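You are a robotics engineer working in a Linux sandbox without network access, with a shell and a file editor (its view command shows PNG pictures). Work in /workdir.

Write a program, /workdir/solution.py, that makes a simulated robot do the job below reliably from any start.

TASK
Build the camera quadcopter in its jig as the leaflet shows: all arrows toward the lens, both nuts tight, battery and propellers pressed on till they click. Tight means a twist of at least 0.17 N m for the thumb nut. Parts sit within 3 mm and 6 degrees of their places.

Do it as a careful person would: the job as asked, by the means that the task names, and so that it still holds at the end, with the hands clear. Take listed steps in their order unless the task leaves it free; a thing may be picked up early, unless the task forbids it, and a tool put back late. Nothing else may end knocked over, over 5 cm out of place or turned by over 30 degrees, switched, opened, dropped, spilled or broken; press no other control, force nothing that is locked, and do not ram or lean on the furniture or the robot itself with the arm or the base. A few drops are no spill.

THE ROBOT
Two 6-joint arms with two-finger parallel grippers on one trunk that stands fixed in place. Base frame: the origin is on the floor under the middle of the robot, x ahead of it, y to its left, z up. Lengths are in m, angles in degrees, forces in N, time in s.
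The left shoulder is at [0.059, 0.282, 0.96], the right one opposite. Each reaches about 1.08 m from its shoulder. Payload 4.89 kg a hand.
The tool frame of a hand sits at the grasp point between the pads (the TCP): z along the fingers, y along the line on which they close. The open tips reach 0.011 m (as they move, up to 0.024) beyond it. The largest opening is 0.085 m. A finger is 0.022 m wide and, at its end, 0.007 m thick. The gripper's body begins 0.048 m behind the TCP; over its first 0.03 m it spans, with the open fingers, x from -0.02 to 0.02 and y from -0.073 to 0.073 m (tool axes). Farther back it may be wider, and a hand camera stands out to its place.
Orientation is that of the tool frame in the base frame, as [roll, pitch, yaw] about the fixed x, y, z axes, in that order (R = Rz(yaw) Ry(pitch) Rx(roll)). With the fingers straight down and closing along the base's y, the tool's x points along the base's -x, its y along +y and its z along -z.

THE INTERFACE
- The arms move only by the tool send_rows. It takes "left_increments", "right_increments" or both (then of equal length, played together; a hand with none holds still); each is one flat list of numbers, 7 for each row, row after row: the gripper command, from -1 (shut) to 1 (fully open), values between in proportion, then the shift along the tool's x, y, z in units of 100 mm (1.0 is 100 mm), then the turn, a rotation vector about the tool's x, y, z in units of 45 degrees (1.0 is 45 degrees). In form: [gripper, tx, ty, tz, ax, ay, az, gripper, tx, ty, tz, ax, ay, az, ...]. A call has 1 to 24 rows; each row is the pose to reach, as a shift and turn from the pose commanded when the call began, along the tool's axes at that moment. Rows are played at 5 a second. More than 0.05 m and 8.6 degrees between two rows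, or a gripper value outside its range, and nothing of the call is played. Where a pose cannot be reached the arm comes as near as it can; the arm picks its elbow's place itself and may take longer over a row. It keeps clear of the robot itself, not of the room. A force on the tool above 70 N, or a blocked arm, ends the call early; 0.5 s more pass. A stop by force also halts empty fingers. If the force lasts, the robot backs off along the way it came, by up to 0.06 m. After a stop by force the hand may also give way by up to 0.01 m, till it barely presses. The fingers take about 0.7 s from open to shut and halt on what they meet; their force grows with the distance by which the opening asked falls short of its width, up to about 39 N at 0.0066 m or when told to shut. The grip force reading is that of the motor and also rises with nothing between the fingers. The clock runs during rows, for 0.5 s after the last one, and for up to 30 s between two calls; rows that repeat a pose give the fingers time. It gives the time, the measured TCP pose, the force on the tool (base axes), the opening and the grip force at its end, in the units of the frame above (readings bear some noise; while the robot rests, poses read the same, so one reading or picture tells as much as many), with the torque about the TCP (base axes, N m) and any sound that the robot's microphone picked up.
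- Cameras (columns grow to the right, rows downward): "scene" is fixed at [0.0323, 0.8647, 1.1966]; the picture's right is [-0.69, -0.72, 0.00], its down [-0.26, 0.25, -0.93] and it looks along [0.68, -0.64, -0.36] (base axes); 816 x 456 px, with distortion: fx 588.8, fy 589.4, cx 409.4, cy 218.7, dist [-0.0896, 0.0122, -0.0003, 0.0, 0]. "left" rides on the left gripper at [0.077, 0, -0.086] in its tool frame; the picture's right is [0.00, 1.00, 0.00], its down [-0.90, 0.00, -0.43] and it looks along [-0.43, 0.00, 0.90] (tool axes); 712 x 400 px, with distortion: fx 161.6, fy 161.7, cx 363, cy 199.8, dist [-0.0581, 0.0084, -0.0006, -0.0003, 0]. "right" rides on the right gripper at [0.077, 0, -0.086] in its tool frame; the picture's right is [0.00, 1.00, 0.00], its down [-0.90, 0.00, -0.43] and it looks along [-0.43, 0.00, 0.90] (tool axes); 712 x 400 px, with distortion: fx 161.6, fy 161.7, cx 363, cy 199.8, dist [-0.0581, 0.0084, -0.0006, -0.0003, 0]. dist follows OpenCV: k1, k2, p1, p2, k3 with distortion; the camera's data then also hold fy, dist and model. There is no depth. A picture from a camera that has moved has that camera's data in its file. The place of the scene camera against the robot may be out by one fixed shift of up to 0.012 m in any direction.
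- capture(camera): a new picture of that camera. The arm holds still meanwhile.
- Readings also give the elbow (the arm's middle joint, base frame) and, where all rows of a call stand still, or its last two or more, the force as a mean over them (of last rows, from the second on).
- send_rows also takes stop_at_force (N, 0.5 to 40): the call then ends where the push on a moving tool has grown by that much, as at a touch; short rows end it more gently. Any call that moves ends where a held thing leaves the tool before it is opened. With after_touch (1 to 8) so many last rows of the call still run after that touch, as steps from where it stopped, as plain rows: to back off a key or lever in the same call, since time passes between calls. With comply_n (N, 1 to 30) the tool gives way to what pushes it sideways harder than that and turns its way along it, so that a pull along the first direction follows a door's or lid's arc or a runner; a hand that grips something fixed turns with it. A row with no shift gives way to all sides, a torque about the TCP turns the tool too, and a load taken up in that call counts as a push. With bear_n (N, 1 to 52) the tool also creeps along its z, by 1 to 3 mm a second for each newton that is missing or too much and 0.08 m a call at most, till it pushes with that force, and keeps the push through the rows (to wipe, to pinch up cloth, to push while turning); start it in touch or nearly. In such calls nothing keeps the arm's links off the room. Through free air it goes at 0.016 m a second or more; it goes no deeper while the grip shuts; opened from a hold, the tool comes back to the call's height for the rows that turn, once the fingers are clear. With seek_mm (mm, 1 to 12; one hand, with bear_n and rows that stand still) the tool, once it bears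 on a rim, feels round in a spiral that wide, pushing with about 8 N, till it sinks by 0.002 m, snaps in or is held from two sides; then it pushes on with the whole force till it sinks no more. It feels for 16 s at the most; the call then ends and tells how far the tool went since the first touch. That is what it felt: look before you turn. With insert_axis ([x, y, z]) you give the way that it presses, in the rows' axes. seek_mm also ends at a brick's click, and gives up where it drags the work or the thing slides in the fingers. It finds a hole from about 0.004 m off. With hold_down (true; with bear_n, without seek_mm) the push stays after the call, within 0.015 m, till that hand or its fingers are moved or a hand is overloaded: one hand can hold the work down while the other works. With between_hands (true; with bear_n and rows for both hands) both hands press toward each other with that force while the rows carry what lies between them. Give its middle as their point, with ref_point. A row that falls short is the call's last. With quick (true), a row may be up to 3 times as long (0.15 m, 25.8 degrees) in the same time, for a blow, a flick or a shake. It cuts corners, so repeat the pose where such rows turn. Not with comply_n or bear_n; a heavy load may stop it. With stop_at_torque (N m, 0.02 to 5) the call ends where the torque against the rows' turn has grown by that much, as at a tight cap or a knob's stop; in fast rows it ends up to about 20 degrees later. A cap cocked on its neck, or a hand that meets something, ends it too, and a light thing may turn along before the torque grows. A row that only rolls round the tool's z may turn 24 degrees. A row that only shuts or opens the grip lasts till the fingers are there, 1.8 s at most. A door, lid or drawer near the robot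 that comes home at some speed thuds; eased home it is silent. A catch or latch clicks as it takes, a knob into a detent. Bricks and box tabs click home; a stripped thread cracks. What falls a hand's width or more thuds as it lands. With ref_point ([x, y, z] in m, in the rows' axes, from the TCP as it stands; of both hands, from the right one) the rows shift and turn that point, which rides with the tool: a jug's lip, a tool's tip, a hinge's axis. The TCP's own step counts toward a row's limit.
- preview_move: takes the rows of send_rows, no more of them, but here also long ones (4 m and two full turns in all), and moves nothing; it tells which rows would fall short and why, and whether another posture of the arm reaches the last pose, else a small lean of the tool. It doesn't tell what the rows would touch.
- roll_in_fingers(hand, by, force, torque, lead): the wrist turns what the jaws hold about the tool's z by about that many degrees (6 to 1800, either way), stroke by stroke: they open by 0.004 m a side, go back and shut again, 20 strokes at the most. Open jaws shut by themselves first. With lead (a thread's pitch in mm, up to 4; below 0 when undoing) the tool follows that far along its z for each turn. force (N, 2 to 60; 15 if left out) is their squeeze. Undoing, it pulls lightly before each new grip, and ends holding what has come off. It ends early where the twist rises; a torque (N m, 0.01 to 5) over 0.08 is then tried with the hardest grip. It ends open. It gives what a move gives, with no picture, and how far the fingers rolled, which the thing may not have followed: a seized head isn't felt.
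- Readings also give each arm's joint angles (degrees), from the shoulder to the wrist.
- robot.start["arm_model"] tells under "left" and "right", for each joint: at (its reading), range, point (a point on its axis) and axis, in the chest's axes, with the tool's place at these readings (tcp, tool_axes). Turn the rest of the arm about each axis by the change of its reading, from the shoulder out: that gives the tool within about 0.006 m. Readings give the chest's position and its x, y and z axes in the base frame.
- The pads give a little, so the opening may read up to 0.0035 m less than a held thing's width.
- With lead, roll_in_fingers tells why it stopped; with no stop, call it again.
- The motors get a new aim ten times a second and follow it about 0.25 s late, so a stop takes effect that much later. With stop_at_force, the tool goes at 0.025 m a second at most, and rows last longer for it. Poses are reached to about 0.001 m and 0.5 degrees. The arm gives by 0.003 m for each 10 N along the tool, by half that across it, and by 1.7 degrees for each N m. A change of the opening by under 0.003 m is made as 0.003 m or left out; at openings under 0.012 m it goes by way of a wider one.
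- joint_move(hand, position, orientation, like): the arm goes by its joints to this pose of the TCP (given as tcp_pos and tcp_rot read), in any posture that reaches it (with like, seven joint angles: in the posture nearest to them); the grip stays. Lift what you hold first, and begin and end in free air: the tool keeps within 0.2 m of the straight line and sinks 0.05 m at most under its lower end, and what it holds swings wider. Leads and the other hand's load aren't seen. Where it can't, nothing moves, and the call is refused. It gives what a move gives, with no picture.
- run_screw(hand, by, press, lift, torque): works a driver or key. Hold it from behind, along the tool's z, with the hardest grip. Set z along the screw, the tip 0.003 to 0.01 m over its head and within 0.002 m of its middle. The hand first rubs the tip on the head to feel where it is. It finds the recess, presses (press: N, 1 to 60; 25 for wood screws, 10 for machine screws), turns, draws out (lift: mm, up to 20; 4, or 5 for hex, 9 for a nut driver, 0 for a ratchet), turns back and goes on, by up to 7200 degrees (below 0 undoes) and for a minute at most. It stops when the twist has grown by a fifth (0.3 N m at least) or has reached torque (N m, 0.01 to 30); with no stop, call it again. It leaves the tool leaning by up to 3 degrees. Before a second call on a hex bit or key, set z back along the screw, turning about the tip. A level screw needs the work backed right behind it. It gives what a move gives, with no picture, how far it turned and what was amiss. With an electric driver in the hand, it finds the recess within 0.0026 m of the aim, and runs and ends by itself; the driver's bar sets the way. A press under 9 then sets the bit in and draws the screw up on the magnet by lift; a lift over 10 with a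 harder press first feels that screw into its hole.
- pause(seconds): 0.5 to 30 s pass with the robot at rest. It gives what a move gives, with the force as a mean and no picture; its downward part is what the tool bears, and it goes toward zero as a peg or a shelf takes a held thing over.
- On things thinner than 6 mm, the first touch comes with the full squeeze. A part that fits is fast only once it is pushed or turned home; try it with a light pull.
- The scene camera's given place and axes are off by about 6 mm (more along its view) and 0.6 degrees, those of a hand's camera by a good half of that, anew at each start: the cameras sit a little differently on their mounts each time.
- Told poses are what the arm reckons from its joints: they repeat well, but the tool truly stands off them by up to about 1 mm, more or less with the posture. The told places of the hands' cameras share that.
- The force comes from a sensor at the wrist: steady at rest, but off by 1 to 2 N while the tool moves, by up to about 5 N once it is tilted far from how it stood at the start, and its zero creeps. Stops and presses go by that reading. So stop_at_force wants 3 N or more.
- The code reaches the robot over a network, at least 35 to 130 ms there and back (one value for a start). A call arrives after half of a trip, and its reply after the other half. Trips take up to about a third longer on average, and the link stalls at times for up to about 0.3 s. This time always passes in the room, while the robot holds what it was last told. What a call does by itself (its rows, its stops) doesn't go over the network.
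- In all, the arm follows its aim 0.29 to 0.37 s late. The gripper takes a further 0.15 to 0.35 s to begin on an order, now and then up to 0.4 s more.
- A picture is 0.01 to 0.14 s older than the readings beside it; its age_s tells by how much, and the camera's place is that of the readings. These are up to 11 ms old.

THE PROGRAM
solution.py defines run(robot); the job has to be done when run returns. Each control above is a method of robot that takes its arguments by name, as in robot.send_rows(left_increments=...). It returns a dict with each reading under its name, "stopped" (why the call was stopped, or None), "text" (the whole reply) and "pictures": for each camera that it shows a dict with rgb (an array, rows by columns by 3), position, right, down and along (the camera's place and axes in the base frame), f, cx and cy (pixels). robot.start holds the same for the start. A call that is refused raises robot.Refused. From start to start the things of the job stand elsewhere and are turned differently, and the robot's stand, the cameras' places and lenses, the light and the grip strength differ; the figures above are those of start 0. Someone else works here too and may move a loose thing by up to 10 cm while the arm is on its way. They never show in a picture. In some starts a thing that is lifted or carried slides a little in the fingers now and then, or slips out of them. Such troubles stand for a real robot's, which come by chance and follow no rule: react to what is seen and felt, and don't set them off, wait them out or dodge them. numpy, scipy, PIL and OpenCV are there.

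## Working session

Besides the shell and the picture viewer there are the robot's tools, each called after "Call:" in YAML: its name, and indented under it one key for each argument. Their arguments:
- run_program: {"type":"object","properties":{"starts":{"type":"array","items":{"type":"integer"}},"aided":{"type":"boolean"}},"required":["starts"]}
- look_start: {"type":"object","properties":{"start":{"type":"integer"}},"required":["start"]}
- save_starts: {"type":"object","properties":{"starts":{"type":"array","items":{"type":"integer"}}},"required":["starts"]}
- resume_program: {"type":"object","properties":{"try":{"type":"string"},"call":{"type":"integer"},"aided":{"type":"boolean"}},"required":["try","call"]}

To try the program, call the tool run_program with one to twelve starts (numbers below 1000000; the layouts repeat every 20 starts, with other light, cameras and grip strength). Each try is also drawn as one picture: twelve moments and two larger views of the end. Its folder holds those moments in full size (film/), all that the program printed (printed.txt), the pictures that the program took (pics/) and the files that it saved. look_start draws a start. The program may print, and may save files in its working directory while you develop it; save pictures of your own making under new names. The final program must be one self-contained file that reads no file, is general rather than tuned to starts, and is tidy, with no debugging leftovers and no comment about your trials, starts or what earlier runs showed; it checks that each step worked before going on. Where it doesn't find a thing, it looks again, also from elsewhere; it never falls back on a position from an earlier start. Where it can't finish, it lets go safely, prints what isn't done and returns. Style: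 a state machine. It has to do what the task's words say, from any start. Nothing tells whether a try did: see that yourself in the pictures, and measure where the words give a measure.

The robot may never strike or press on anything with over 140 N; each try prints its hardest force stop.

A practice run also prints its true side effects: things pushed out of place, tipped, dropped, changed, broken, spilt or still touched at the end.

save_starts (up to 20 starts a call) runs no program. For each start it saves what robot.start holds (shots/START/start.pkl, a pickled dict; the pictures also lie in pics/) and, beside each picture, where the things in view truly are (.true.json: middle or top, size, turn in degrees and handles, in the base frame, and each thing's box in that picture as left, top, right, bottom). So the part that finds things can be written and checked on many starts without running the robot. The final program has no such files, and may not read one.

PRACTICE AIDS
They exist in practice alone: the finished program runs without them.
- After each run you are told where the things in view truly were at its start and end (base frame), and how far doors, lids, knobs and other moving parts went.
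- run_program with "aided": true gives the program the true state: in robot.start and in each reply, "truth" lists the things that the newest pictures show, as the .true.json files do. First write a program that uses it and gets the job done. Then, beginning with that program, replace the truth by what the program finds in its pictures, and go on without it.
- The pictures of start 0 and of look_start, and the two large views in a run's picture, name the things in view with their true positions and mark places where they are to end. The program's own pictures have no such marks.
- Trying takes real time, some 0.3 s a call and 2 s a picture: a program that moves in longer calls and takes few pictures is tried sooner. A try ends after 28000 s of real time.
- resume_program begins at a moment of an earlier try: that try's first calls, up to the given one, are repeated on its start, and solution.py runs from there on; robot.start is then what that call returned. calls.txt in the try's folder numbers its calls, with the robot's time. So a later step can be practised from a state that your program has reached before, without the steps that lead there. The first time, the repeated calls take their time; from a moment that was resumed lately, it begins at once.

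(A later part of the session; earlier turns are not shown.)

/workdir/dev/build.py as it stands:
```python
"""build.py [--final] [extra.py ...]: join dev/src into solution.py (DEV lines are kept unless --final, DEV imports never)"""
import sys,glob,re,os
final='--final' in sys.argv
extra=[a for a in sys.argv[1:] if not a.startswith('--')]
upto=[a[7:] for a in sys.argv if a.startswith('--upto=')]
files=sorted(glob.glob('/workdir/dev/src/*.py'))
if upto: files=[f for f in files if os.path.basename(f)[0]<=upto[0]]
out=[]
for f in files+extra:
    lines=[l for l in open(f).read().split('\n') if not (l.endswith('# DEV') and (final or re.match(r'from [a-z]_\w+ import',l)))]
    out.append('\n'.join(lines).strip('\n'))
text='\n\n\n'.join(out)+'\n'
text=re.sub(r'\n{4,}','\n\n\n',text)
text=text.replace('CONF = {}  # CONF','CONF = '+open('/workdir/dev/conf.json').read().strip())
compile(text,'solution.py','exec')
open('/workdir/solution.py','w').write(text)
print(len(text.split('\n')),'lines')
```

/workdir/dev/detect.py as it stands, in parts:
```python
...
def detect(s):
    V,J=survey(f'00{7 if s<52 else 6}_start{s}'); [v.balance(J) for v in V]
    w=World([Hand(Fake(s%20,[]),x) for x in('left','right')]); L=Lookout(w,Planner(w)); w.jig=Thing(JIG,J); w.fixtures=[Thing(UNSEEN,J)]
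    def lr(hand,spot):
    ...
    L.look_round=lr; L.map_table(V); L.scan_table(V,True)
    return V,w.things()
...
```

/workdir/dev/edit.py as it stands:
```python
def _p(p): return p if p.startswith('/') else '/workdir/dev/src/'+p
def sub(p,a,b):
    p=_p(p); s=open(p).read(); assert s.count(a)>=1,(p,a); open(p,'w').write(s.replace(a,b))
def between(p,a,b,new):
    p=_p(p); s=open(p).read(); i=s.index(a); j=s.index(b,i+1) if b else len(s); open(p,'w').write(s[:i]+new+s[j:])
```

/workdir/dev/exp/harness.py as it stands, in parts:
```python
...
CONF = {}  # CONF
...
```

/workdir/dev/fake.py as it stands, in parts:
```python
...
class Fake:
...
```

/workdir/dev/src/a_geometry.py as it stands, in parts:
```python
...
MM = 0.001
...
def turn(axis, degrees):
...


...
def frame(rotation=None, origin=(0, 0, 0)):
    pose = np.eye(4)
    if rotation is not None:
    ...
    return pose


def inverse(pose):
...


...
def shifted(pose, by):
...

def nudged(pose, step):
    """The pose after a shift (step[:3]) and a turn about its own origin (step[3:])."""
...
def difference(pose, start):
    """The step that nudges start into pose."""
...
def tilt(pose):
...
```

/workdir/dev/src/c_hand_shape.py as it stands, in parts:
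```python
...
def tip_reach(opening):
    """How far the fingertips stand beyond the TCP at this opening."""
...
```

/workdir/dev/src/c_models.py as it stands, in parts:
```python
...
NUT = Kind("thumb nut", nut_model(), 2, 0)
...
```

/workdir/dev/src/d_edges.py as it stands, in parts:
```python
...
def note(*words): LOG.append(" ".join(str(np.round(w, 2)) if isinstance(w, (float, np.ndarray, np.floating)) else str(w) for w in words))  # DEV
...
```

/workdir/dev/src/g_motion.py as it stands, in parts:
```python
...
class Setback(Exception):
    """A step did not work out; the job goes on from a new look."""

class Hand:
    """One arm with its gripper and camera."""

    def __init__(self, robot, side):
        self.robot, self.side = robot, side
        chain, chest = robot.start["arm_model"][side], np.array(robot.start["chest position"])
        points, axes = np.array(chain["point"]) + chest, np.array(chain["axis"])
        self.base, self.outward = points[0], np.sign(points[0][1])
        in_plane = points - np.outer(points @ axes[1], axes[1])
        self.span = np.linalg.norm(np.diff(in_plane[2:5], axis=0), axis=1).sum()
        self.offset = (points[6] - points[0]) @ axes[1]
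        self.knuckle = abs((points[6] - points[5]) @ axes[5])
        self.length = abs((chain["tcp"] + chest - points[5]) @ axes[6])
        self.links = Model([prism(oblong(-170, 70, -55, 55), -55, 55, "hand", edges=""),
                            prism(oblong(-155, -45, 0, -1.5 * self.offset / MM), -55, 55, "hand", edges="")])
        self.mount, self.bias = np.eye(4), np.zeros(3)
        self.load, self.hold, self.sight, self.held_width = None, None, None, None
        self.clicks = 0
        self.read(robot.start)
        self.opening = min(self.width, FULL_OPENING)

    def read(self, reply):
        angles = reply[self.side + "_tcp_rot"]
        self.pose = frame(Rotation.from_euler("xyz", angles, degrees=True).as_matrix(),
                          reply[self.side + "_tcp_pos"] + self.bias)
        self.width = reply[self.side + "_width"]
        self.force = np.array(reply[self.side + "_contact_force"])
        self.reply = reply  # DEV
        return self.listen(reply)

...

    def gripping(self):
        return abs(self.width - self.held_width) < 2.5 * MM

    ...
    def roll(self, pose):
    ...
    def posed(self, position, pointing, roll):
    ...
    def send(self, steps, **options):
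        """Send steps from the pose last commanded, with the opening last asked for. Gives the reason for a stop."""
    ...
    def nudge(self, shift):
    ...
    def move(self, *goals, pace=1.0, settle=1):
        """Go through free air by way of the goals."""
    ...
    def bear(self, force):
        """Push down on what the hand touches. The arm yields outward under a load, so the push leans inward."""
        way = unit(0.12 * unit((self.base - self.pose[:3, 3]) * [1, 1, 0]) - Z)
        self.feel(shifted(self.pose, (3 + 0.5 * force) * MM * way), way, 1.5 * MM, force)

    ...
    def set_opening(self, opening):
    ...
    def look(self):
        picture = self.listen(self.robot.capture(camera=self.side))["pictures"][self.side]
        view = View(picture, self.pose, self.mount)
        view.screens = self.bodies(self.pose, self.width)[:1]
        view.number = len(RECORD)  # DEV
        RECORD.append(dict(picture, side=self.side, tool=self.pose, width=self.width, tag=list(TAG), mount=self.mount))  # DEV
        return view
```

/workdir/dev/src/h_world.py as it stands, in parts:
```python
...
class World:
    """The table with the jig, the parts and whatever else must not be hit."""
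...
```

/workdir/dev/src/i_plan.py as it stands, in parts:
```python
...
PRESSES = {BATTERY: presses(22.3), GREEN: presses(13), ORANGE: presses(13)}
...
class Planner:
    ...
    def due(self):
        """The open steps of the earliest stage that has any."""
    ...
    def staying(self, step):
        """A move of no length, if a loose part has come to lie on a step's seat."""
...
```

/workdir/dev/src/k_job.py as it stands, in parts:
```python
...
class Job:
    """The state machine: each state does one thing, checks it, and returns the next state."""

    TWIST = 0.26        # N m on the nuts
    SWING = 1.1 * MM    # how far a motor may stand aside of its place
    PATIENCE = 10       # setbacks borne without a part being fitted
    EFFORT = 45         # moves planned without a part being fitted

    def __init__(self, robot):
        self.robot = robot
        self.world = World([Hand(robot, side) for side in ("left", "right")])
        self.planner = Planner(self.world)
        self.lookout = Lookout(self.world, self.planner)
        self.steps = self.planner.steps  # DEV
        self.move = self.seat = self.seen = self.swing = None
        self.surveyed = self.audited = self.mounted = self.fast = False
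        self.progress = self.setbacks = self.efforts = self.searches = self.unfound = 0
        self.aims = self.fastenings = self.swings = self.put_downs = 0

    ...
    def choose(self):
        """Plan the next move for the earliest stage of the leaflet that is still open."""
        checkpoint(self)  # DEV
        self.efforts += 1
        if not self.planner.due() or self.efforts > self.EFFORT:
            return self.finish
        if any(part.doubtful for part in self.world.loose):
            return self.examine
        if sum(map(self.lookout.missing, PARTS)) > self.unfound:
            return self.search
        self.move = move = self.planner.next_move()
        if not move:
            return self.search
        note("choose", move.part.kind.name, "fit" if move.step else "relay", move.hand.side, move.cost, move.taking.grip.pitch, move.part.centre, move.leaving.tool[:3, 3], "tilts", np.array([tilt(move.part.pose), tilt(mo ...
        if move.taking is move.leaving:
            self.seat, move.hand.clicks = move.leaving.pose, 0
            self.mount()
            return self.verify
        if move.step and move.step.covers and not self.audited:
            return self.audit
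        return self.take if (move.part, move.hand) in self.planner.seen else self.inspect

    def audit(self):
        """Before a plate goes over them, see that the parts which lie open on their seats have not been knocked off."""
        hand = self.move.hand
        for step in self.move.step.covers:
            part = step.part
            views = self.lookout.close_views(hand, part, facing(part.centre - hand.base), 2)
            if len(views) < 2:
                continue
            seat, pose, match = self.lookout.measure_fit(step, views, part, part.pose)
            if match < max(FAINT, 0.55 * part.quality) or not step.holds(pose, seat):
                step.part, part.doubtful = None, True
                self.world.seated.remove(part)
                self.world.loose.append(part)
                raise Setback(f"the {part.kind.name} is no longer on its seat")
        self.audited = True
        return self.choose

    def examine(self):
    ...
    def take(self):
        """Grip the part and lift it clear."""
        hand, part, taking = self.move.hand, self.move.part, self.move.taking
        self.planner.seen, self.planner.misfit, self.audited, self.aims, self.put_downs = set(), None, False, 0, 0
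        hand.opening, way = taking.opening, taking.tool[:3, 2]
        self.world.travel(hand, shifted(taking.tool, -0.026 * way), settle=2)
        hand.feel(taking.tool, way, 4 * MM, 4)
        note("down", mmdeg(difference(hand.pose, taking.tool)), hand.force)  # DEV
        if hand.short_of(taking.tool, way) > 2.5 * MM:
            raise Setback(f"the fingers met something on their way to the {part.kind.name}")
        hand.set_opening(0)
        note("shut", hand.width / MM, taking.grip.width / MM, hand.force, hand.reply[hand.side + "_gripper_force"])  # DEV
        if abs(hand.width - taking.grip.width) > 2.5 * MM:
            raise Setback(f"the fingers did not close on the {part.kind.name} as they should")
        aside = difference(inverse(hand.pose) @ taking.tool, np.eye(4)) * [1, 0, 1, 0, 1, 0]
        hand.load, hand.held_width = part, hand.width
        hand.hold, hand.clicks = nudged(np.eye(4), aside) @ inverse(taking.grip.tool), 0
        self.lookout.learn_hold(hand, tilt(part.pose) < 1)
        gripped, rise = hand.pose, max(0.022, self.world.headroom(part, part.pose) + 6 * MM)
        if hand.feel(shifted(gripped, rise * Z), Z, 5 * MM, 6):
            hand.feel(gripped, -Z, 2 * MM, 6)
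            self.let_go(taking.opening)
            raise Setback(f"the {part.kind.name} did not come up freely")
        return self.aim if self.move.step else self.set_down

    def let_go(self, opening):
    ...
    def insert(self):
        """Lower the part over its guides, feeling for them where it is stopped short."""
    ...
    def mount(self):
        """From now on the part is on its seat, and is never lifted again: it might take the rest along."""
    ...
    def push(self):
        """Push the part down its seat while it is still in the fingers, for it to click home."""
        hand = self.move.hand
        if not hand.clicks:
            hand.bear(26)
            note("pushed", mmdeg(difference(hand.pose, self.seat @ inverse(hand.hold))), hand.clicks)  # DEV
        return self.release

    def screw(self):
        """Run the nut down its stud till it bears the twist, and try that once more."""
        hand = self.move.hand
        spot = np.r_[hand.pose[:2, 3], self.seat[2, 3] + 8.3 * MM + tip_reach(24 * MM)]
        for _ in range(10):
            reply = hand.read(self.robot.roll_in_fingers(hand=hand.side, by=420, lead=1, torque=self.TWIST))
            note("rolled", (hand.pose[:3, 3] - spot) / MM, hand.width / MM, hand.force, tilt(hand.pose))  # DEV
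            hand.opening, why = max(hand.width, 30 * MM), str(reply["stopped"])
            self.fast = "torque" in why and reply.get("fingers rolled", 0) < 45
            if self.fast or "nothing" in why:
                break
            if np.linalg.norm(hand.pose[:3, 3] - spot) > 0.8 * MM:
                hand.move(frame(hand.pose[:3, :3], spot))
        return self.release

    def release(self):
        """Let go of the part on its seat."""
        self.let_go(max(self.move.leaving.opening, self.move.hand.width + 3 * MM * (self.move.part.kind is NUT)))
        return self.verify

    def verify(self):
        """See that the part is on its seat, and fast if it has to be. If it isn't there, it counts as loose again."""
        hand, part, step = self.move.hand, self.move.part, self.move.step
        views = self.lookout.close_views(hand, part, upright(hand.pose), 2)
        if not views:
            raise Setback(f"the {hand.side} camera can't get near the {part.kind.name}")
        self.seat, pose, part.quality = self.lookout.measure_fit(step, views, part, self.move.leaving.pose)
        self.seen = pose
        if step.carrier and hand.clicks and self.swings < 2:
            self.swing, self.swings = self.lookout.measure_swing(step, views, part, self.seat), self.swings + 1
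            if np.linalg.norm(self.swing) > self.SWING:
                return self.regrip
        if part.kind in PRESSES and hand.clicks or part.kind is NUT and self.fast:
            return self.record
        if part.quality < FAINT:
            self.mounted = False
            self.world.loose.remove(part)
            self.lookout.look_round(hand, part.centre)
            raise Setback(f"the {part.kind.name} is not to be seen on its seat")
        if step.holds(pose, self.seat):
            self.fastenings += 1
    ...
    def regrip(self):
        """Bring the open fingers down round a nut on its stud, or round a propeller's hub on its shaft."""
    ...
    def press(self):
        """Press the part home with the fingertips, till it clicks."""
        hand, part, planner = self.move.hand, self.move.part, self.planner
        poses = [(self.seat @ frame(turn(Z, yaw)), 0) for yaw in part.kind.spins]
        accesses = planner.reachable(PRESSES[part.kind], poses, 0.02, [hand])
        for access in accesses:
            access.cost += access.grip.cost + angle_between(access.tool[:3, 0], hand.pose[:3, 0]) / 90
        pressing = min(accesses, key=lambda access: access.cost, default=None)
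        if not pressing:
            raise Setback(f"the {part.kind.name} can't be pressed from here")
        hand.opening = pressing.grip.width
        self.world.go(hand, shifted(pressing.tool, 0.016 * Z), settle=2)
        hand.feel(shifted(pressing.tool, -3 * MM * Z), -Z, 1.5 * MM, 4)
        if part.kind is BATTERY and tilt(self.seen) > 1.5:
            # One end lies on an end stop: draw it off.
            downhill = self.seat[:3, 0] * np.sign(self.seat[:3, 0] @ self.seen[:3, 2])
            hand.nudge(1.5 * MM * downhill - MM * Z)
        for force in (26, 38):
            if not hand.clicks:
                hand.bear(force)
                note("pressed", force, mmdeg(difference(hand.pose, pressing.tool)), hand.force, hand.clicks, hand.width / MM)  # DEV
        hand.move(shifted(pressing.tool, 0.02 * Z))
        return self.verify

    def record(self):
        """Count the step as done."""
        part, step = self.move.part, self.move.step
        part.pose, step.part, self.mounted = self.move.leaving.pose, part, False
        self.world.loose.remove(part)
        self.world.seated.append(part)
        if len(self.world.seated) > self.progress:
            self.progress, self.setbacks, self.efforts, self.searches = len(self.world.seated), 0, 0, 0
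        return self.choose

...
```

```bash
cd /workdir; python - <<'EOF'
import sys; sys.path.insert(0,'dev')
from edit import *
sub('g_motion.py','''class Hand:
    """One arm with its gripper and camera."""

    def __init__(self, robot, side):
        self.robot, self.side = robot, side
''','''class Ear:
    """Follows the push fits by their sounds: a snap as one goes home, a pop as one comes off."""

    def __init__(self):
        self.clicked = False    # the part being fitted is home
        self.alarmed = False    # one that was fitted earlier has come off

    def listen(self, reply):
        heard = str(reply.get("heard"))
        self.clicked |= "snap" in heard or "click" in heard
        if "pop" in heard:
            self.alarmed, self.clicked = self.alarmed or not self.clicked, False
        return reply


class Hand:
    """One arm with its gripper and camera."""

    def __init__(self, robot, side, ear):
        self.robot, self.side, self.ear = robot, side, ear
''')
sub('g_motion.py','''        self.clicks = 0
''','')
between('g_motion.py','        return self.listen(reply)','    def gripping','''        return self.ear.listen(reply)

''')
sub('g_motion.py','self.listen(self.robot.capture','self.ear.listen(self.robot.capture')
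sub('g_motion.py','(3 + 0.5 * force) * MM * way','(3 + 0.8 * force) * MM * way')
sub('k_job.py','''        self.robot = robot
        self.world = World([Hand(robot, side) for side in ("left", "right")])''','''        self.robot, self.ear = robot, Ear()
        self.world = World([Hand(robot, side, self.ear) for side in ("left", "right")])''')
sub('k_job.py','''        self.surveyed = self.audited = self.mounted = self.fast = False
''','''        self.suspects, self.suspected = [], False
        self.surveyed = self.audited = self.mounted = self.fast = False
''')
sub('k_job.py','''        self.efforts += 1
        if not self.planner.due() or self.efforts > self.EFFORT:
            return self.finish
''','''        self.efforts += 1
        self.ear.clicked = self.suspected = False
        if self.ear.alarmed:
            self.ear.alarmed, self.suspects = False, [step for step in self.planner.steps if step.part and step.kind in PRESSES]
        if self.suspects and self.efforts < self.EFFORT:
            return self.recheck
        if not self.planner.due() or self.efforts > self.EFFORT:
            return self.finish
''')
sub('k_job.py','''            self.seat, move.hand.clicks = move.leaving.pose, 0
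''','''            self.seat = move.leaving.pose
''')
sub('k_job.py','''                step.part, part.doubtful = None, True
                self.world.seated.remove(part)
                self.world.loose.append(part)
                raise Setback(f"the {part.kind.name} is no longer on its seat")
        self.audited = True
        return self.choose
''','''                self.reopen(step).doubtful = True
                raise Setback(f"the {part.kind.name} is no longer on its seat")
        self.audited = True
        return self.choose

    def recheck(self):
        """A push fit was heard to come off, but not which one: each of them is looked at and pressed once more."""
        step = self.suspects.pop()
        self.reopen(step)
        self.move = self.planner.staying(step)
        if not self.move:
            return self.choose
        self.seat, self.suspected = self.move.leaving.pose, True
        self.mount()
        return self.verify

    def reopen(self, step):
        """Count a step as open again, and its part as loose. Gives the part."""
        part, step.part = step.part, None
        self.world.seated.remove(part)
        self.world.loose.append(part)
        return part
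''')
sub('k_job.py','''        hand.hold, hand.clicks = nudged(np.eye(4), aside) @ inverse(taking.grip.tool), 0''','''        hand.hold = nudged(np.eye(4), aside) @ inverse(taking.grip.tool)''')
sub('k_job.py','''        if not hand.clicks:
            hand.bear(26)''','''        if not self.ear.clicked:
            hand.bear(26)''')
sub('k_job.py','''inverse(hand.hold))), hand.clicks)''','''inverse(hand.hold))), int(self.ear.clicked))''')
sub('k_job.py','''        if step.carrier and hand.clicks and self.swings < 2:''','''        if step.carrier and self.ear.clicked and self.swings < 2:''')
sub('k_job.py','''        if part.kind in PRESSES and hand.clicks or part.kind is NUT and self.fast:''','''        if part.kind in PRESSES and self.ear.clicked or part.kind is NUT and self.fast:''')
sub('k_job.py','''            if not hand.clicks:
                hand.bear(force)''','''            if not self.ear.clicked:
                hand.bear(force)''')
sub('k_job.py','''hand.force, hand.clicks, hand.width''','''hand.force, int(self.ear.clicked), hand.width''')
sub('k_job.py','''        hand.move(shifted(pressing.tool, 0.02 * Z))
''','''        hand.move(shifted(pressing.tool, 0.02 * Z))
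        self.fast = self.suspected
''')
sub('k_job.py','''        part.pose, step.part, self.mounted = self.move.leaving.pose, part, False
''','''        part.pose, step.part, self.mounted, self.ear.clicked = self.move.leaving.pose, part, False, False
''')
EOF
grep -n "clicks" dev/src/*.py dev/*.py dev/exp/*.py | grep -v final_ | cut -c1-140; grep -n "Hand(" dev/*.py dev/exp/*.py | grep -v final_ | cut -c1-140
```

```text
dev/src/k_job.py:309:        """Press the part home with the fingertips, till it clicks."""
dev/exp/batt1.py:14:            print(*out, hand.clicks)
dev/exp/batt1.py:15:            if hand.clicks: raise Done
dev/exp/batt1.py:22:            print(k, mmdeg(difference(hand.pose, goal)).round(1), hand.force, hand.reply['right_moment'], hand.clicks)
dev/exp/batt1.py:23:            if hand.clicks: break
dev/detect.py:10:    w=World([Hand(Fake(s%20,[]),x) for x in('left','right')]); L=Lookout(w,Planner(w)); w.jig=Thing(JIG,J); w.fixtures=[Thi
dev/t_plan.py:8:    r=Fake(l,[]); w=World([Hand(r,s) for s in('left','right')])
dev/t_survey.py:14:    w=World([Hand(Fake(0,[]),x) for x in('left','right')]); L=Lookout(w,Planner(w)); w.jig=Thing(JIG,J); w.fixtures=[Thin
dev/exp/first.py:4:    hands=[Hand(robot,s) for s in ('left','right')]
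dev/exp/survey.py:6:    hands=[Hand(robot,s) for s in ('left','right')]
```

```bash
cd /workdir; python - <<'EOF'
import sys; sys.path.insert(0,'dev')
from edit import *
sub('k_job.py','''        self.fast = self.suspected
''','''        self.ear.clicked |= self.suspected
''')
sub('/workdir/dev/detect.py','Hand(Fake(s%20,[]),x)','Hand(Fake(s%20,[]),x,Ear())')
sub('/workdir/dev/t_plan.py','Hand(r,s)','Hand(r,s,Ear())')
sub('/workdir/dev/t_survey.py','Hand(Fake(0,[]),x)','Hand(Fake(0,[]),x,Ear())')
EOF
cat > dev/exp/pop.py <<'EOF'
def pre(job):
    # are both nuts still tight?
    job.TWIST = 0.2
    for step in [s for s in job.steps if s.kind is NUT]:
        job.reopen(step); job.move = job.planner.staying(step); job.seat = job.move.leaving.pose; job.mount()
        state = job.verify
        while state != job.choose: note('==', state.__name__); state = state()
    count = [0]; push = job.push
    def faulty_push():
        nxt = push(); count[0] += 1; hand = job.move.hand
        if count[0] == 2:   # first prop: pull it out of its snap again
            hand.nudge(2.5 * MM * Z); note('PULLED', hand.force, job.ear.clicked, job.ear.alarmed)
        if count[0] == 3:   # second prop: pull it out, but forget the click, so that the pop is a stray one
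            job.ear.clicked = False
            hand.nudge(2.5 * MM * Z); note('PULLED', hand.force, job.ear.clicked, job.ear.alarmed)
            job.ear.clicked = True
        return nxt
    faulty_push.__name__ = 'push'; job.push = faulty_push
EOF
echo '{"stop":99,"resume":"/workdir/runs/027_start186/ck523.pkl"}' > dev/conf.json; python dev/build.py dev/exp/harness.py dev/exp/pop.py
```

```text
2645 lines
```

Call:
resume_program:
  try: "027_start186"
  call: 523

```text
start 186: the program ran to its end; ended at 1588 s after 293 calls; force stops 0; side effects: none; picture: runs/028_start186/film.png
truly, at the start (base frame, m): motor arm middle [0.857, 0.037, 0.762], turned 82.0 degrees; motor arm middle [0.67, 0.248, 0.762], turned -13.0 degrees; motor arm middle [0.648, 0.114, 0.762], turned -169.0 degrees; motor arm middle [0.799, 0.451, 0.762], turned 163.0 degrees; clamp plate middle [0.759, -0.344, 0.752], turned -90.0 degrees; speed controller middle [0.653, -0.471, 0.744], turned 136.0 degrees; flight controller middle [0.54, -0.147, 0.744], turned -64.0 degrees; flight camera middle [0.607, -0.032, 0.751], turned 41.0 degrees; spacer sleeve middle [0.504, -0.36, 0.753], turned -78.0 degrees; spacer sleeve middle [0.763, -0.177, 0.757], turned -117.0 degrees; top deck middle [0.76, -0.259, 0.758], turned -84.0 degrees; green propeller middle [0.684, 0.407, 0.746], turned -97.0 degrees; orange propeller middle [0.57, 0.44, 0.746], turned -13.0 degrees; green propeller middle [0.905, 0.287, 0.746], turned -144.0 degrees; orange propeller middle [0.716, 0.186, 0.748], turned 167.0 degrees; thumb nut middle [0.67, -0.495, 0.751], turned 13.0 degrees
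truly, at the end (base frame, m): motor arm middle [0.778, 0.049, 0.78], turned 45.0 degrees; motor arm middle [0.779, -0.048, 0.78], turned -44.0 degrees; motor arm middle [0.681, 0.049, 0.78], turned 134.0 degrees; motor arm middle [0.681, -0.049, 0.78], turned -135.0 degrees; clamp plate middle [0.718, 0.0, 0.78], turned -89.0 degrees; speed controller middle [0.73, 0.0, 0.776], turned -89.0 degrees; flight controller middle [0.731, 0.0, 0.785], turned -89.0 degrees; flight camera middle [0.66, -0.002, 0.783], turned -89.0 degrees; top deck middle [0.721, 0.001, 0.803], turned -90.0 degrees; green propeller middle [0.808, -0.076, 0.794], turned 139.0 degrees; orange propeller middle [0.652, -0.078, 0.794], turned 43.0 degrees; green propeller middle [0.653, 0.078, 0.794], turned 136.0 degrees; orange propeller middle [0.807, 0.078, 0.794], turned -138.0 degrees; thumb nut middle [0.774, 0.0, 0.808], turned -27.0 degrees; thumb nut middle [0.686, 0.0, 0.807], turned 126.0 degrees; yellow battery middle [0.73, 0.001, 0.812], turned -89.0 degrees
The quadcopter is built.
real 423 cpu 24 seated 18
```

```bash
cd /workdir; grep -v "^hold\|^slide\|^remeasure\|^grounded\|^down\|^shut\|^== \(choose\|insp\|take\|aim\|insert\|release\|record\)\|^seat\|^lag\|stop_at_force': 4}\|^felt\|^half\|^held" runs/028_start186/log.txt | cut -c1-170
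```

```text
== verify
verify [-0.31 -0.34  0.    0.03 -0.05 -0.  ] 0.69 [0.69 0.69]
== regrip
== screw
   > 533 roll_in_fingers {'hand': 'right', 'by': 420, 'lead': 1, 'torque': 0.2} fingers rolled: 9.0 | strokes: 2 | stopped: the twist at the wrist rose to the torque aske
rolled [ 0.6  -0.7   0.64] 36.8 [0.  0.6 0.2] 179.43
== verify
verify [-0.18 -0.3   0.06  0.02 -0.02 -0.  ] 0.67 [0.67 0.68]
== verify
verify [-0.33 -0.32  0.02  0.05 -0.07  0.  ] 0.67 [0.67 0.72]
== regrip
== screw
   > 546 roll_in_fingers {'hand': 'right', 'by': 420, 'lead': 1, 'torque': 0.2} fingers rolled: 0.0 | strokes: 2 | stopped: the twist at the wrist rose to the torque aske
rolled [ 0.   -0.2   0.86] 36.8 [-0.3  0.7  0.1] 179.9
== verify
verify [-0.21 -0.24  0.03  0.02 -0.04  0.  ] 0.63 [0.63 0.68]
CHECKPOINT 552 seated 13
choose battery fit right 2.35 0 [ 0.58 -0.39  0.75] [0.73 0.   0.83] tilts [0. 0. 0. 0.]
choose battery fit right 0.35 0 [ 0.58 -0.39  0.75] [0.73 0.   0.83] tilts [0. 0. 0. 0.]
== push t=1234 call=569 cpu=6
   > 570 send_rows {'stop_at_force': 26} heard: snap | stopped in row 16 (right hand): F
pushed [ 0.32  0.21 -0.4   0.1  -0.08  0.31] 1
== verify t=1240 call=572 cpu=7
verify [ 0.15  0.35 -0.22 -0.08  0.09  0.16] 0.65 [0.65 0.64]
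CHECKPOINT 576 seated 14
choose orange propeller fit left 2.4 0 [0.57 0.44 0.75] [ 0.65 -0.08  0.81] tilts [0. 0. 0. 0.]
choose orange propeller fit left 0.4 0 [0.57 0.44 0.75] [ 0.65 -0.08  0.81] tilts [0. 0. 0. 0.]
== push t=1272 call=593 cpu=8
   > 594 send_rows {'stop_at_force': 26} heard: snap | stopped in row 12 (left hand): F
pushed [ 0.08  0.27 -0.35 -0.14 -0.14 -0.42] 1
PULLED [ 2.6 -1.3 -3.2] True False
== verify t=1280 call=599 cpu=8
verify [ 0.01 -0.01  0.06  0.02  0.03 -0.07] 0.8 [0.8  0.83]
swing [-0.09 -1.2  -0.05]
== regrip t=1282 call=603 cpu=9
== straighten t=1287 call=605 cpu=9
swung [-0.85  0.85  0.  ] 0.47 [-2.5  3.3  0.3] 13.4
== verify t=1293 call=610 cpu=9
verify [ 0.1  -0.09  0.1   0.03 -0.01 -0.35] 0.83 [0.83 0.83]
swing [-0.18 -0.73 -0.04]
CHECKPOINT 614 seated 15
choose green propeller fit left 2.98 0 [0.68 0.41 0.75] [ 0.81 -0.08  0.81] tilts [0. 0. 0. 0.]
choose green propeller fit left 0.98 0 [0.68 0.41 0.75] [ 0.81 -0.08  0.81] tilts [0. 0. 0. 0.]
== push t=1327 call=633 cpu=11
   > 634 send_rows {'stop_at_force': 26} heard: snap | stopped in row 14 (left hand): F
pushed [ 0.18 -0.01 -0.45 -0.32 -0.36  0.09] 1
   > 635 send_rows {} heard: pop
PULLED [ 2.8 -0.9 -0.5] False True
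== verify t=1334 call=637 cpu=11
verify [-0.28 -0.02  1.91  0.54 -0.24 -0.64] 0.69 [0.56 0.69]
swing [-0.77  2.4  -0.07]
== regrip t=1337 call=641 cpu=12
== straighten t=1342 call=643 cpu=12
swung [ 1.7  1.7 -0. ] 0.87 [ 7.   3.9 -0.7] 13.1
== verify t=1351 call=650 cpu=12
verify [-0.2  -0.33  0.35 -0.03  0.01  0.01] 0.62 [0.62 0.69]
swing [-0.66  1.37  0.13]
== regrip t=1354 call=654 cpu=13
== straighten t=1359 call=656 cpu=13
swung [ 0.97  0.97 -0.  ] 0.65 [ 4.8  1.4 -0.7] 13.4
== verify t=1367 call=663 cpu=13
verify [-0.25 -0.37  0.37 -0.04 -0.02  0.13] 0.65 [0.65 0.68]
CHECKPOINT 667 seated 16
== recheck t=1371 call=667 cpu=13
== verify t=1371 call=667 cpu=13
verify [-0.28 -0.39  0.26 -0.02 -0.    0.19] 0.66 [0.66 0.69]
== press t=1381 call=674 cpu=14
   > 677 send_rows {'stop_at_force': 26} heard: snap | stopped in row 13 (right hand): F
pressed 26 [-0.1   0.09 -0.06  0.29 -0.14 -0.28] [-0.9  0.8  3.9] 1 8.0
== verify t=1390 call=678 cpu=14
verify [-0.12 -0.07  0.27  0.03  0.01  0.09] 0.76 [0.76 0.75]
swing [-0.2   1.36 -0.1 ]
== regrip t=1394 call=682 cpu=14
== straighten t=1399 call=684 cpu=14
swung [ 0.97  0.96 -0.  ] 0.6 [2.9 4.3 1. ] 13.4
== verify t=1404 call=689 cpu=14
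verify [ 0.01 -0.06  0.18 -0.   -0.04  0.19] 0.76 [0.76 0.73]
swing [-0.36  0.5  -0.03]
CHECKPOINT 693 seated 16
== recheck t=1408 call=693 cpu=15
== verify t=1408 call=693 cpu=15
verify [ 0.07  0.01  0.12  0.02  0.03 -0.08] 0.82 [0.82 0.83]
== press t=1418 call=702 cpu=16
   > 705 send_rows {'stop_at_force': 26} stopped in row 12 (left hand): F
pressed 26 [-0.    0.01 -0.22 -0.36 -0.63 -0.03] [-1.3  0.6  1.9] 0 1.9
   > 706 send_rows {'stop_at_force': 38} stopped in row 16 (left hand): F
pressed 38 [-0.3  -0.09 -0.32 -0.5  -0.49 -0.03] [-0.8 -0.3  2.3] 0 8.0
== verify t=1431 call=707 cpu=16
verify [ 0.09 -0.06  0.13 -0.    0.02  0.15] 0.81 [0.81 0.8 ]
swing [ 0.22 -1.5  -0.06]
== regrip t=1434 call=711 cpu=16
== straighten t=1439 call=713 cpu=16
swung [-1.06  1.05 -0.  ] 0.19 [-3.4  3.3  0.5] 14.1
== verify t=1445 call=718 cpu=16
verify [ 0.15 -0.09  0.08  0.05  0.    0.32] 0.85 [0.85 0.82]
swing [ 0.02 -0.6  -0.01]
CHECKPOINT 722 seated 16
== recheck t=1448 call=722 cpu=17
== verify t=1448 call=722 cpu=17
verify [ 0.2   0.28 -0.05 -0.09  0.11  0.13] 0.66 [0.66 0.67]
== press t=1458 call=729 cpu=18
   > 732 send_rows {'stop_at_force': 26} stopped in row 12 (right hand): F
pressed 26 [-0.41 -0.13 -0.73  0.1  -0.3  -0.18] [-0.8  0.4  2.2] 0 9.0
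   > 733 send_rows {'stop_at_force': 38} stopped in row 16 (right hand): F
pressed 38 [ 0.09 -0.13 -0.73  0.1  -0.2  -0.18] [-0.1  0.3  3.3] 0 9.0
== verify t=1471 call=734 cpu=18
verify [ 0.1   0.16 -0.18 -0.04  0.05  0.03] 0.61 [0.61 0.59]
CHECKPOINT 738 seated 16
choose orange propeller fit left 2.58 0 [0.72 0.19 0.75] [0.81 0.08 0.81] tilts [7. 0. 7. 0.]
choose orange propeller fit left 0.58 0 [0.72 0.19 0.75] [0.81 0.08 0.81] tilts [6. 0. 6. 0.]
   > 759 send_rows {'bear_n': 8, 'seek_mm': 3} the left tool went since the first touch: [-0.0019, 0.0013, 0.0001] | stopped in row 3 (left hand): it sank and bears again
sought [-1.51  1.32  0.98 -0.02 -0.84 -0.74] [ 1.1  0.2 -0.7]
== push t=1509 call=760 cpu=20
   > 761 send_rows {'stop_at_force': 26} heard: snap | stopped in row 13 (left hand): F
pushed [-1.01  1.72 -0.82 -0.09 -0.91 -0.74] 1
== verify t=1515 call=763 cpu=20
verify [ 0.    0.03  0.06  0.02 -0.01 -0.4 ] 0.82 [0.82 0.82]
swing [-0.53 -1.51 -0.03]
== regrip t=1518 call=767 cpu=20
== straighten t=1523 call=769 cpu=20
swung [ 1.08 -1.06 -0.  ] 0.93 [ 3.7 -6.8  0.8] 13.4
== verify t=1531 call=776 cpu=20
verify [-0.06  0.11  0.06  0.02 -0.03 -0.37] 0.82 [0.82 0.82]
swing [-0.4  -0.92 -0.06]
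CHECKPOINT 780 seated 17
choose green propeller fit left 4.33 12 [0.91 0.29 0.75] [0.65 0.08 0.82] tilts [ 0.  0. 12. 12.]
choose green propeller fit left 2.26 12 [0.91 0.29 0.75] [0.65 0.08 0.82] tilts [ 0.  0. 12. 12.]
== push t=1561 call=795 cpu=23
   > 796 send_rows {'stop_at_force': 26} heard: snap | stopped in row 11 (left hand): F
pushed [ 0.2  -0.11  0.09 -0.18 -0.53  0.  ] 1
== verify t=1566 call=798 cpu=23
verify [ 0.15  0.06  0.08 -0.    0.    0.63] 0.66 [0.66 0.68]
swing [-0.11 -1.76  0.01]
== regrip t=1569 call=802 cpu=23
== straighten t=1574 call=804 cpu=23
swung [ 1.24  1.25 -0.  ] 0.97 [ 4.   5.5 -0.2] 13.4
== verify t=1582 call=811 cpu=23
verify [-0.02 -0.03  0.25  0.05  0.07  0.57] 0.7 [0.7 0.7]
swing [-0.17 -0.98 -0.03]
CHECKPOINT 815 seated 18
== finish t=1584 call=815 cpu=24
```

```bash
cd /workdir; ls dev/exp; cat > dev/exp/twist.py <<'EOF'
def pre(job):
    for step in [s for s in job.steps if s.kind is NUT]:
        job.reopen(step); job.move = job.planner.staying(step); job.seat = job.move.leaving.pose; job.mount()
        job.verify(); job.regrip(); hand = job.move.hand
        hand.set_opening(0); hand.read(job.robot.pause(seconds=1))
        p0 = hand.pose; m0 = hand.reply[hand.side + '_moment'][2]; out = []
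        for k in range(26):
            hand.send([frame(turn(Z, CONF['dir'] * 1.0))] * 2)
            m = hand.reply[hand.side + '_moment'][2] - m0
            out.append(f"{np.degrees(difference(hand.pose, p0)[5]):.1f}:{m:.2f}")
            if abs(m) > 0.6: break
        print(step.seat[0, 3], hand.side, round(hand.width / MM, 1), ' '.join(out))
        job.let_go(0.032); job.record()
    raise Done
EOF
echo '{"stop":99,"dir":1,"resume":"/workdir/runs/027_start186/ck523.pkl"}' > dev/conf.json; python dev/build.py dev/exp/harness.py dev/exp/twist.py
```

```text
batt1.py
cam1.py
first.py
harness.py
pop.py
survey.py
x1.py
x2.py
2641 lines
```

Call:
resume_program:
  try: "027_start186"
  call: 523

```text
start 186: the program ran to its end; ended at 1239 s after 73 calls; force stops 0; side effects: none; picture: runs/029_start186/film.png
truly, at the start (base frame, m): motor arm middle [0.857, 0.037, 0.762], turned 82.0 degrees; motor arm middle [0.67, 0.248, 0.762], turned -13.0 degrees; motor arm middle [0.648, 0.114, 0.762], turned -169.0 degrees; motor arm middle [0.799, 0.451, 0.762], turned 163.0 degrees; clamp plate middle [0.759, -0.344, 0.752], turned -90.0 degrees; speed controller middle [0.653, -0.471, 0.744], turned 136.0 degrees; flight controller middle [0.54, -0.147, 0.744], turned -64.0 degrees; flight camera middle [0.607, -0.032, 0.751], turned 41.0 degrees; spacer sleeve middle [0.504, -0.36, 0.753], turned -78.0 degrees; spacer sleeve middle [0.763, -0.177, 0.757], turned -117.0 degrees; top deck middle [0.76, -0.259, 0.758], turned -84.0 degrees; green propeller middle [0.684, 0.407, 0.746], turned -97.0 degrees; orange propeller middle [0.57, 0.44, 0.746], turned -13.0 degrees; green propeller middle [0.905, 0.287, 0.746], turned -144.0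 degrees; orange propeller middle [0.716, 0.186, 0.748], turned 167.0 degrees; thumb nut middle [0.67, -0.495, 0.751], turned 13.0 degrees
truly, at the end (base frame, m): motor arm middle [0.779, 0.048, 0.78], turned 44.0 degrees; motor arm middle [0.779, -0.048, 0.78], turned -43.0 degrees; motor arm middle [0.682, 0.05, 0.78], turned 133.0 degrees; motor arm middle [0.68, -0.048, 0.78], turned -136.0 degrees; clamp plate middle [0.718, 0.0, 0.78], turned -90.0 degrees; speed controller middle [0.73, 0.0, 0.776], turned -90.0 degrees; flight controller middle [0.731, 0.0, 0.785], turned -90.0 degrees; flight camera middle [0.66, 0.0, 0.783], turned -90.0 degrees; top deck middle [0.721, 0.0, 0.803], turned -90.0 degrees; green propeller middle [0.684, 0.407, 0.746], turned -97.0 degrees; orange propeller middle [0.57, 0.44, 0.746], turned -13.0 degrees; green propeller middle [0.905, 0.287, 0.746], turned -144.0 degrees; orange propeller middle [0.716, 0.186, 0.748], turned 167.0 degrees; thumb nut middle [0.774, 0.0, 0.808], turned -37.0 degrees; thumb nut middle [0.686, 0.0, 0.807], turned 110.0 degrees; yellow battery middle [0.581, -0.389, 0.751], turned -139.0 degrees
-0.044 right 24.0 -0.9:0.09 -2.2:0.05 -3.2:0.02 -4.1:0.00 -5.2:-0.03 -6.3:0.03 -7.1:0.07 -7.9:0.11 -9.0:0.16 -9.7:0.18 -10.8:0.19 -11.6:0.25 -12.7:0.26 -13.5:0.32 -14.6:0.29 -15.7:0.31 -16.5:0.34 -17.6:0.32 -18.7:0.30 -19.7:0.31 -20.4:0.38 -21.6:0.35 -22.7:0.33 -23.7:0.36 -24.4:0.37 -25.5:0.37
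0.044 right 24.3 -0.2:0.18 -1.6:0.19 -2.3:0.19 -3.4:0.22 -4.4:0.25 -5.2:0.18 -6.5:0.19 -7.2:0.17 -8.4:0.19 -9.4:0.24 -10.1:0.20 -11.4:0.21 -12.4:0.26 -13.4:0.25 -14.4:0.24 -15.3:0.26 -16.4:0.22 -17.3:0.25 -18.3:0.23 -19.3:0.24 -20.5:0.24 -21.2:0.23 -22.4:0.24 -23.3:0.24 -24.2:0.26 -25.5:0.22
real 129 cpu 4 seated 13
```

```bash
cd /workdir; cat > dev/exp/twist.py <<'EOF'
def pre(job):
    for step in [s for s in job.steps if s.kind is NUT][::-1]:
        job.reopen(step); job.move = job.planner.staying(step); job.seat = job.move.leaving.pose; job.mount()
        job.verify(); job.regrip(); hand = job.move.hand
        hand.read(job.robot.pause(seconds=1)); m0 = hand.reply[hand.side + '_moment'][2]; out = []
        hand.set_opening(0); hand.read(job.robot.pause(seconds=1))
        p0 = hand.pose; out.append(f"grip {hand.reply[hand.side + '_moment'][2] - m0:.2f} F {hand.reply[hand.side + '_gripper_force']} roll {hand.roll(hand.pose):.0f}")
        for k in range(CONF['n']):
            hand.send([frame(turn(Z, CONF['dir']))] * 2)
            m = hand.reply[hand.side + '_moment'][2] - m0
            out.append(f"{np.degrees(difference(hand.pose, p0)[5]):.0f}:{m:.2f}" + (str(hand.reply.get('heard')) if hand.reply.get('heard') else ''))
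            if abs(m) > 1.2: break
        print(step.seat[0, 3], hand.side, round(hand.width / MM, 1), ' '.join(out))
        job.let_go(0.032); job.record()
    raise Done
EOF
echo '{"stop":99,"dir":5,"n":28,"resume":"/workdir/runs/027_start186/ck523.pkl"}' > dev/conf.json; python dev/build.py dev/exp/harness.py dev/exp/twist.py
```

```text
2642 lines
```

Call:
resume_program:
  try: "027_start186"
  call: 523

```text
start 186: the program ran to its end; ended at 1249 s after 79 calls; force stops 0; side effects: none; picture: runs/030_start186/film.png
truly, at the start (base frame, m): motor arm middle [0.857, 0.037, 0.762], turned 82.0 degrees; motor arm middle [0.67, 0.248, 0.762], turned -13.0 degrees; motor arm middle [0.648, 0.114, 0.762], turned -169.0 degrees; motor arm middle [0.799, 0.451, 0.762], turned 163.0 degrees; clamp plate middle [0.759, -0.344, 0.752], turned -90.0 degrees; speed controller middle [0.653, -0.471, 0.744], turned 136.0 degrees; flight controller middle [0.54, -0.147, 0.744], turned -64.0 degrees; flight camera middle [0.607, -0.032, 0.751], turned 41.0 degrees; spacer sleeve middle [0.504, -0.36, 0.753], turned -78.0 degrees; spacer sleeve middle [0.763, -0.177, 0.757], turned -117.0 degrees; top deck middle [0.76, -0.259, 0.758], turned -84.0 degrees; green propeller middle [0.684, 0.407, 0.746], turned -97.0 degrees; orange propeller middle [0.57, 0.44, 0.746], turned -13.0 degrees; green propeller middle [0.905, 0.287, 0.746], turned -144.0 degrees; orange propeller middle [0.716, 0.186, 0.748], turned 167.0 degrees; thumb nut middle [0.67, -0.495, 0.751], turned 13.0 degrees
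truly, at the end (base frame, m): motor arm middle [0.779, 0.048, 0.78], turned 44.0 degrees; motor arm middle [0.779, -0.048, 0.78], turned -43.0 degrees; motor arm middle [0.682, 0.05, 0.78], turned 133.0 degrees; motor arm middle [0.68, -0.048, 0.78], turned -136.0 degrees; clamp plate middle [0.718, 0.0, 0.78], turned -90.0 degrees; speed controller middle [0.73, -0.001, 0.776], turned -90.0 degrees; flight controller middle [0.731, 0.0, 0.785], turned -90.0 degrees; flight camera middle [0.66, 0.0, 0.783], turned -90.0 degrees; top deck middle [0.721, 0.0, 0.803], turned -91.0 degrees; green propeller middle [0.684, 0.407, 0.746], turned -97.0 degrees; orange propeller middle [0.57, 0.44, 0.746], turned -13.0 degrees; green propeller middle [0.905, 0.287, 0.746], turned -144.0 degrees; orange propeller middle [0.716, 0.186, 0.748], turned 167.0 degrees; thumb nut middle [0.774, 0.0, 0.808], turned -49.0 degrees; thumb nut middle [0.686, 0.0, 0.807], turned 91.0 degrees; frame plate middle [0.718, 0.0, 0.783], turned -90.0 degrees
0.044 right 24.3 grip 0.01 F 42.9 roll 3 -4:0.21 -9:0.19 -15:0.22 -20:0.24 -24:0.22 -29:0.23 -34:0.26 -39:0.26 -44:0.28 -49:0.32 -55:0.24 -60:0.15 -65:0.04 -70:0.03 -74:0.34 -79:0.46 -84:0.36 -89:0.27 -95:0.17 -100:0.07 -105:-0.04 -109:0.29 -114:0.54 -119:0.37 -124:0.27 -129:0.19 -135:0.08 -140:-0.07
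-0.044 right 24.0 grip -0.02 F 42.8 roll 1 -5:-0.07 -9:0.22 -14:0.32 -19:0.36 -24:0.37 -29:0.39 -34:0.38 -39:0.31 -44:0.24 -49:0.16 -55:0.08 -60:-0.07 -64:0.21 -69:0.42 -74:0.33 -79:0.28 -84:0.22 -89:0.11 -95:0.03 -100:0.01 -104:0.27 -109:0.39 -114:0.30 -119:0.26 -124:0.18 -130:0.11 -135:0.01 -139:0.10
real 130 cpu 4 seated 13
```

```bash
cd /workdir; grep -h "^shut" runs/027*/log.txt runs/024*/log.txt | awk '{print int($NF)}' | sort -n | uniq -c | tr '\n' ';'; echo; python - <<'EOF'
import sys; sys.path.insert(0,'dev')
from edit import *
sub('g_motion.py','''        self.force = np.array(reply[self.side + "_contact_force"])
''','''        self.force = np.array(reply[self.side + "_contact_force"])
        self.twist = -self.pose[:3, 2] @ reply[self.side + "_moment"]
''')
between('k_job.py','    def screw(self):','    def release(self):','''    def screw(self):
        """Run the nut down its stud till it begins to bear."""
        hand = self.move.hand
        spot = np.r_[hand.pose[:2, 3], self.seat[2, 3] + 8.3 * MM + tip_reach(24 * MM)]
        for _ in range(10):
            why = str(hand.read(self.robot.roll_in_fingers(hand=hand.side, by=420, lead=1, torque=self.SNUG))["stopped"])
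            note("rolled", (hand.pose[:3, 3] - spot) / MM, hand.width / MM, hand.force, tilt(hand.pose), hand.roll(hand.pose), hand.roll(self.move.leaving.tool))  # DEV
            hand.opening = max(hand.width, 30 * MM)
            if "nothing" in why:
                break
            if "torque" in why:
                hand.move(hand.posed(spot, -Z, np.clip(hand.roll(hand.pose) - 20, -160, 80)))
                return self.tighten
            if np.linalg.norm(hand.pose[:3, 3] - spot) > 0.8 * MM:
                hand.move(frame(hand.pose[:3, :3], spot))
        return self.release

    def tighten(self):
        """Turn the nut on in small steps with the hardest grip, reading its twist at rest, till that is ample or the pads slip."""
        hand, idle, twists = self.move.hand, [], [0.0, 0.0]
        for _ in range(3):
            hand.read(self.robot.pause(seconds=0.5))
            idle.append(hand.twist)
        hand.set_opening(0)
        while len(twists) < 18 and max(twists) - 0.12 < twists[-1] and np.mean(twists[-2:]) < self.AMPLE:
            hand.send([frame(turn(Z, 5))] * 2)
            twists.append(hand.twist - np.mean(idle))
        note("twists", np.array(idle), np.array(twists[2:]), hand.roll(hand.pose), hand.width / MM, hand.force)  # DEV
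        self.fast = sorted(twists)[-2] > self.SNUG
        return self.release

''')
sub('k_job.py','''    TWIST = 0.26        # N m on the nuts
''','''    SNUG = 0.22         # N m that a nut has to bear
    AMPLE = 0.3         # N m that it is turned to, if the pads hold
''')
EOF
cat > dev/exp/twist2.py <<'EOF'
def pre(job):
    for step in [s for s in job.steps if s.kind is NUT][::-1]:
        job.reopen(step); job.move = job.planner.staying(step); job.seat = job.move.leaving.pose; job.mount()
        state = job.verify
        while state != job.choose: note('==', state.__name__); state = state()
    raise Done
EOF
python dev/build.py dev/exp/harness.py dev/exp/twist2.py
```

```text
     16 27;     17 28;     34 29;     12 30;     13 31;      8 32;     16 33;     47 34;     31 35;      4 36;     40 37;     22 38;     17 39;      5 40;      1 41;     15 42;     22 43;      1 44;
2651 lines
```

Call:
resume_program:
  try: "027_start186"
  call: 523

```text
start 186: the program ran to its end; ended at 1229 s after 43 calls; force stops 0; side effects: none; picture: runs/031_start186/film.png
truly, at the start (base frame, m): motor arm middle [0.857, 0.037, 0.762], turned 82.0 degrees; motor arm middle [0.67, 0.248, 0.762], turned -13.0 degrees; motor arm middle [0.648, 0.114, 0.762], turned -169.0 degrees; motor arm middle [0.799, 0.451, 0.762], turned 163.0 degrees; clamp plate middle [0.759, -0.344, 0.752], turned -90.0 degrees; speed controller middle [0.653, -0.471, 0.744], turned 136.0 degrees; flight controller middle [0.54, -0.147, 0.744], turned -64.0 degrees; flight camera middle [0.607, -0.032, 0.751], turned 41.0 degrees; spacer sleeve middle [0.504, -0.36, 0.753], turned -78.0 degrees; spacer sleeve middle [0.763, -0.177, 0.757], turned -117.0 degrees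; top deck middle [0.76, -0.259, 0.758], turned -84.0 degrees; green propeller middle [0.684, 0.407, 0.746], turned -97.0 degrees; orange propeller middle [0.57, 0.44, 0.746], turned -13.0 degrees; green propeller middle [0.905, 0.287, 0.746], turned -144.0 degrees; orange propeller middle [0.716, 0.186, 0.748], turned 167.0 degrees; thumb nut middle [0.67, -0.495, 0.751], turned 13.0 degrees
truly, at the end (base frame, m): motor arm middle [0.779, 0.048, 0.78], turned 44.0 degrees; motor arm middle [0.779, -0.048, 0.78], turned -43.0 degrees; motor arm middle [0.682, 0.05, 0.78], turned 133.0 degrees; motor arm middle [0.68, -0.048, 0.78], turned -136.0 degrees; clamp plate middle [0.718, 0.0, 0.78], turned -90.0 degrees; speed controller middle [0.731, 0.0, 0.776], turned -90.0 degrees; flight controller middle [0.731, 0.0, 0.785], turned -89.0 degrees; flight camera middle [0.66, 0.0, 0.783], turned -90.0 degrees; top deck middle [0.721, 0.001, 0.803], turned -90.0 degrees; green propeller middle [0.684, 0.407, 0.746], turned -97.0 degrees; orange propeller middle [0.57, 0.44, 0.746], turned -13.0 degrees; green propeller middle [0.905, 0.287, 0.746], turned -144.0 degrees; orange propeller middle [0.716, 0.186, 0.748], turned 167.0 degrees; thumb nut middle [0.774, 0.0, 0.808], turned -25.0 degrees; thumb nut middle [0.686, 0.0, 0.807], turned 120.0 degrees; yellow battery middle [0.581, -0.389, 0.751], turned -139.0 degrees
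A thumb nut is on its thread, but does not take up the twist.
Not fitted: thumb nut, battery, orange propeller, green propeller, orange propeller, green propeller
Traceback (most recent call last):
  File "solution.py", line 2636, in run
    if 'pre' in globals(): pre(job)
                           ~~~^^^^^
  File "solution.py", line 2649, in pre
    while state != job.choose: note('==', state.__name__); state = state()
                                          ^^^^^^^^^^^^^^
AttributeError: 'NoneType' object has no attribute '__name__'. Did you mean: '__ne__'?

real 69 cpu 4 seated 12
```

```bash
cd /workdir; grep -v "^seat\|^verify" runs/031_start186/log.txt | cut -c1-260 | head -50
```

```text
== verify
lag [-1.78 -1.22  0.03] [ 0.16 -0.28  0.27] [ 0.2  0.8 -1.1]
lag [-1.98 -1.32 -0.17] [ 0.08 -0.21  0.27] [ 0.2  0.4 -1. ]
== regrip
== screw
   > 533 roll_in_fingers {'hand': 'right', 'by': 420, 'lead': 1, 'torque': 0.22} fingers rolled: 1.0 | strokes: 2 | stopped: the twist at the wrist rose to the torque asked for
rolled [ 0.1  -0.5   0.16] 36.8 [0.2 0.5 0.4] 179.7 6.95 3.37
== tighten
   > 535 pause {'seconds': 0.5} 
   > 536 pause {'seconds': 0.5} 
   > 537 pause {'seconds': 0.5} 
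twists [0.02 0.04 0.03] [0.21 0.09 0.  ] 1.92 24.3 [0.6 0.1 1.1]
== release
== verify
== regrip
== screw
   > 550 roll_in_fingers {'hand': 'right', 'by': 420, 'lead': 1, 'torque': 0.22} fingers rolled: 1.0 | strokes: 2 | stopped: the twist at the wrist rose to the torque asked for
rolled [ 0.3  -0.1   0.06] 36.8 [0.5 0.7 0.4] 179.9 10.14 3.37
== tighten
   > 552 pause {'seconds': 0.5} 
   > 553 pause {'seconds': 0.5} 
   > 554 pause {'seconds': 0.5} 
twists [0.04 0.03 0.03] [0.19 0.11 0.04] 4.96 24.3 [ 0.5  0.3 -0.4]
== release
== verify
== finish
lag [ 1.6 -1.1  1. ] [-0.29 -0.13  0.25] [0.2 0.8 1.1]
Traceback (most recent call last):
  File "solution.py", line 2636, in run
    if 'pre' in globals(): pre(job)
                           ~~~^^^^^
  File "solution.py", line 2649, in pre
    while state != job.choose: note('==', state.__name__); state = state()
                                          ^^^^^^^^^^^^^^
AttributeError: 'NoneType' object has no attribute '__name__'. Did you mean: '__ne__'?
```

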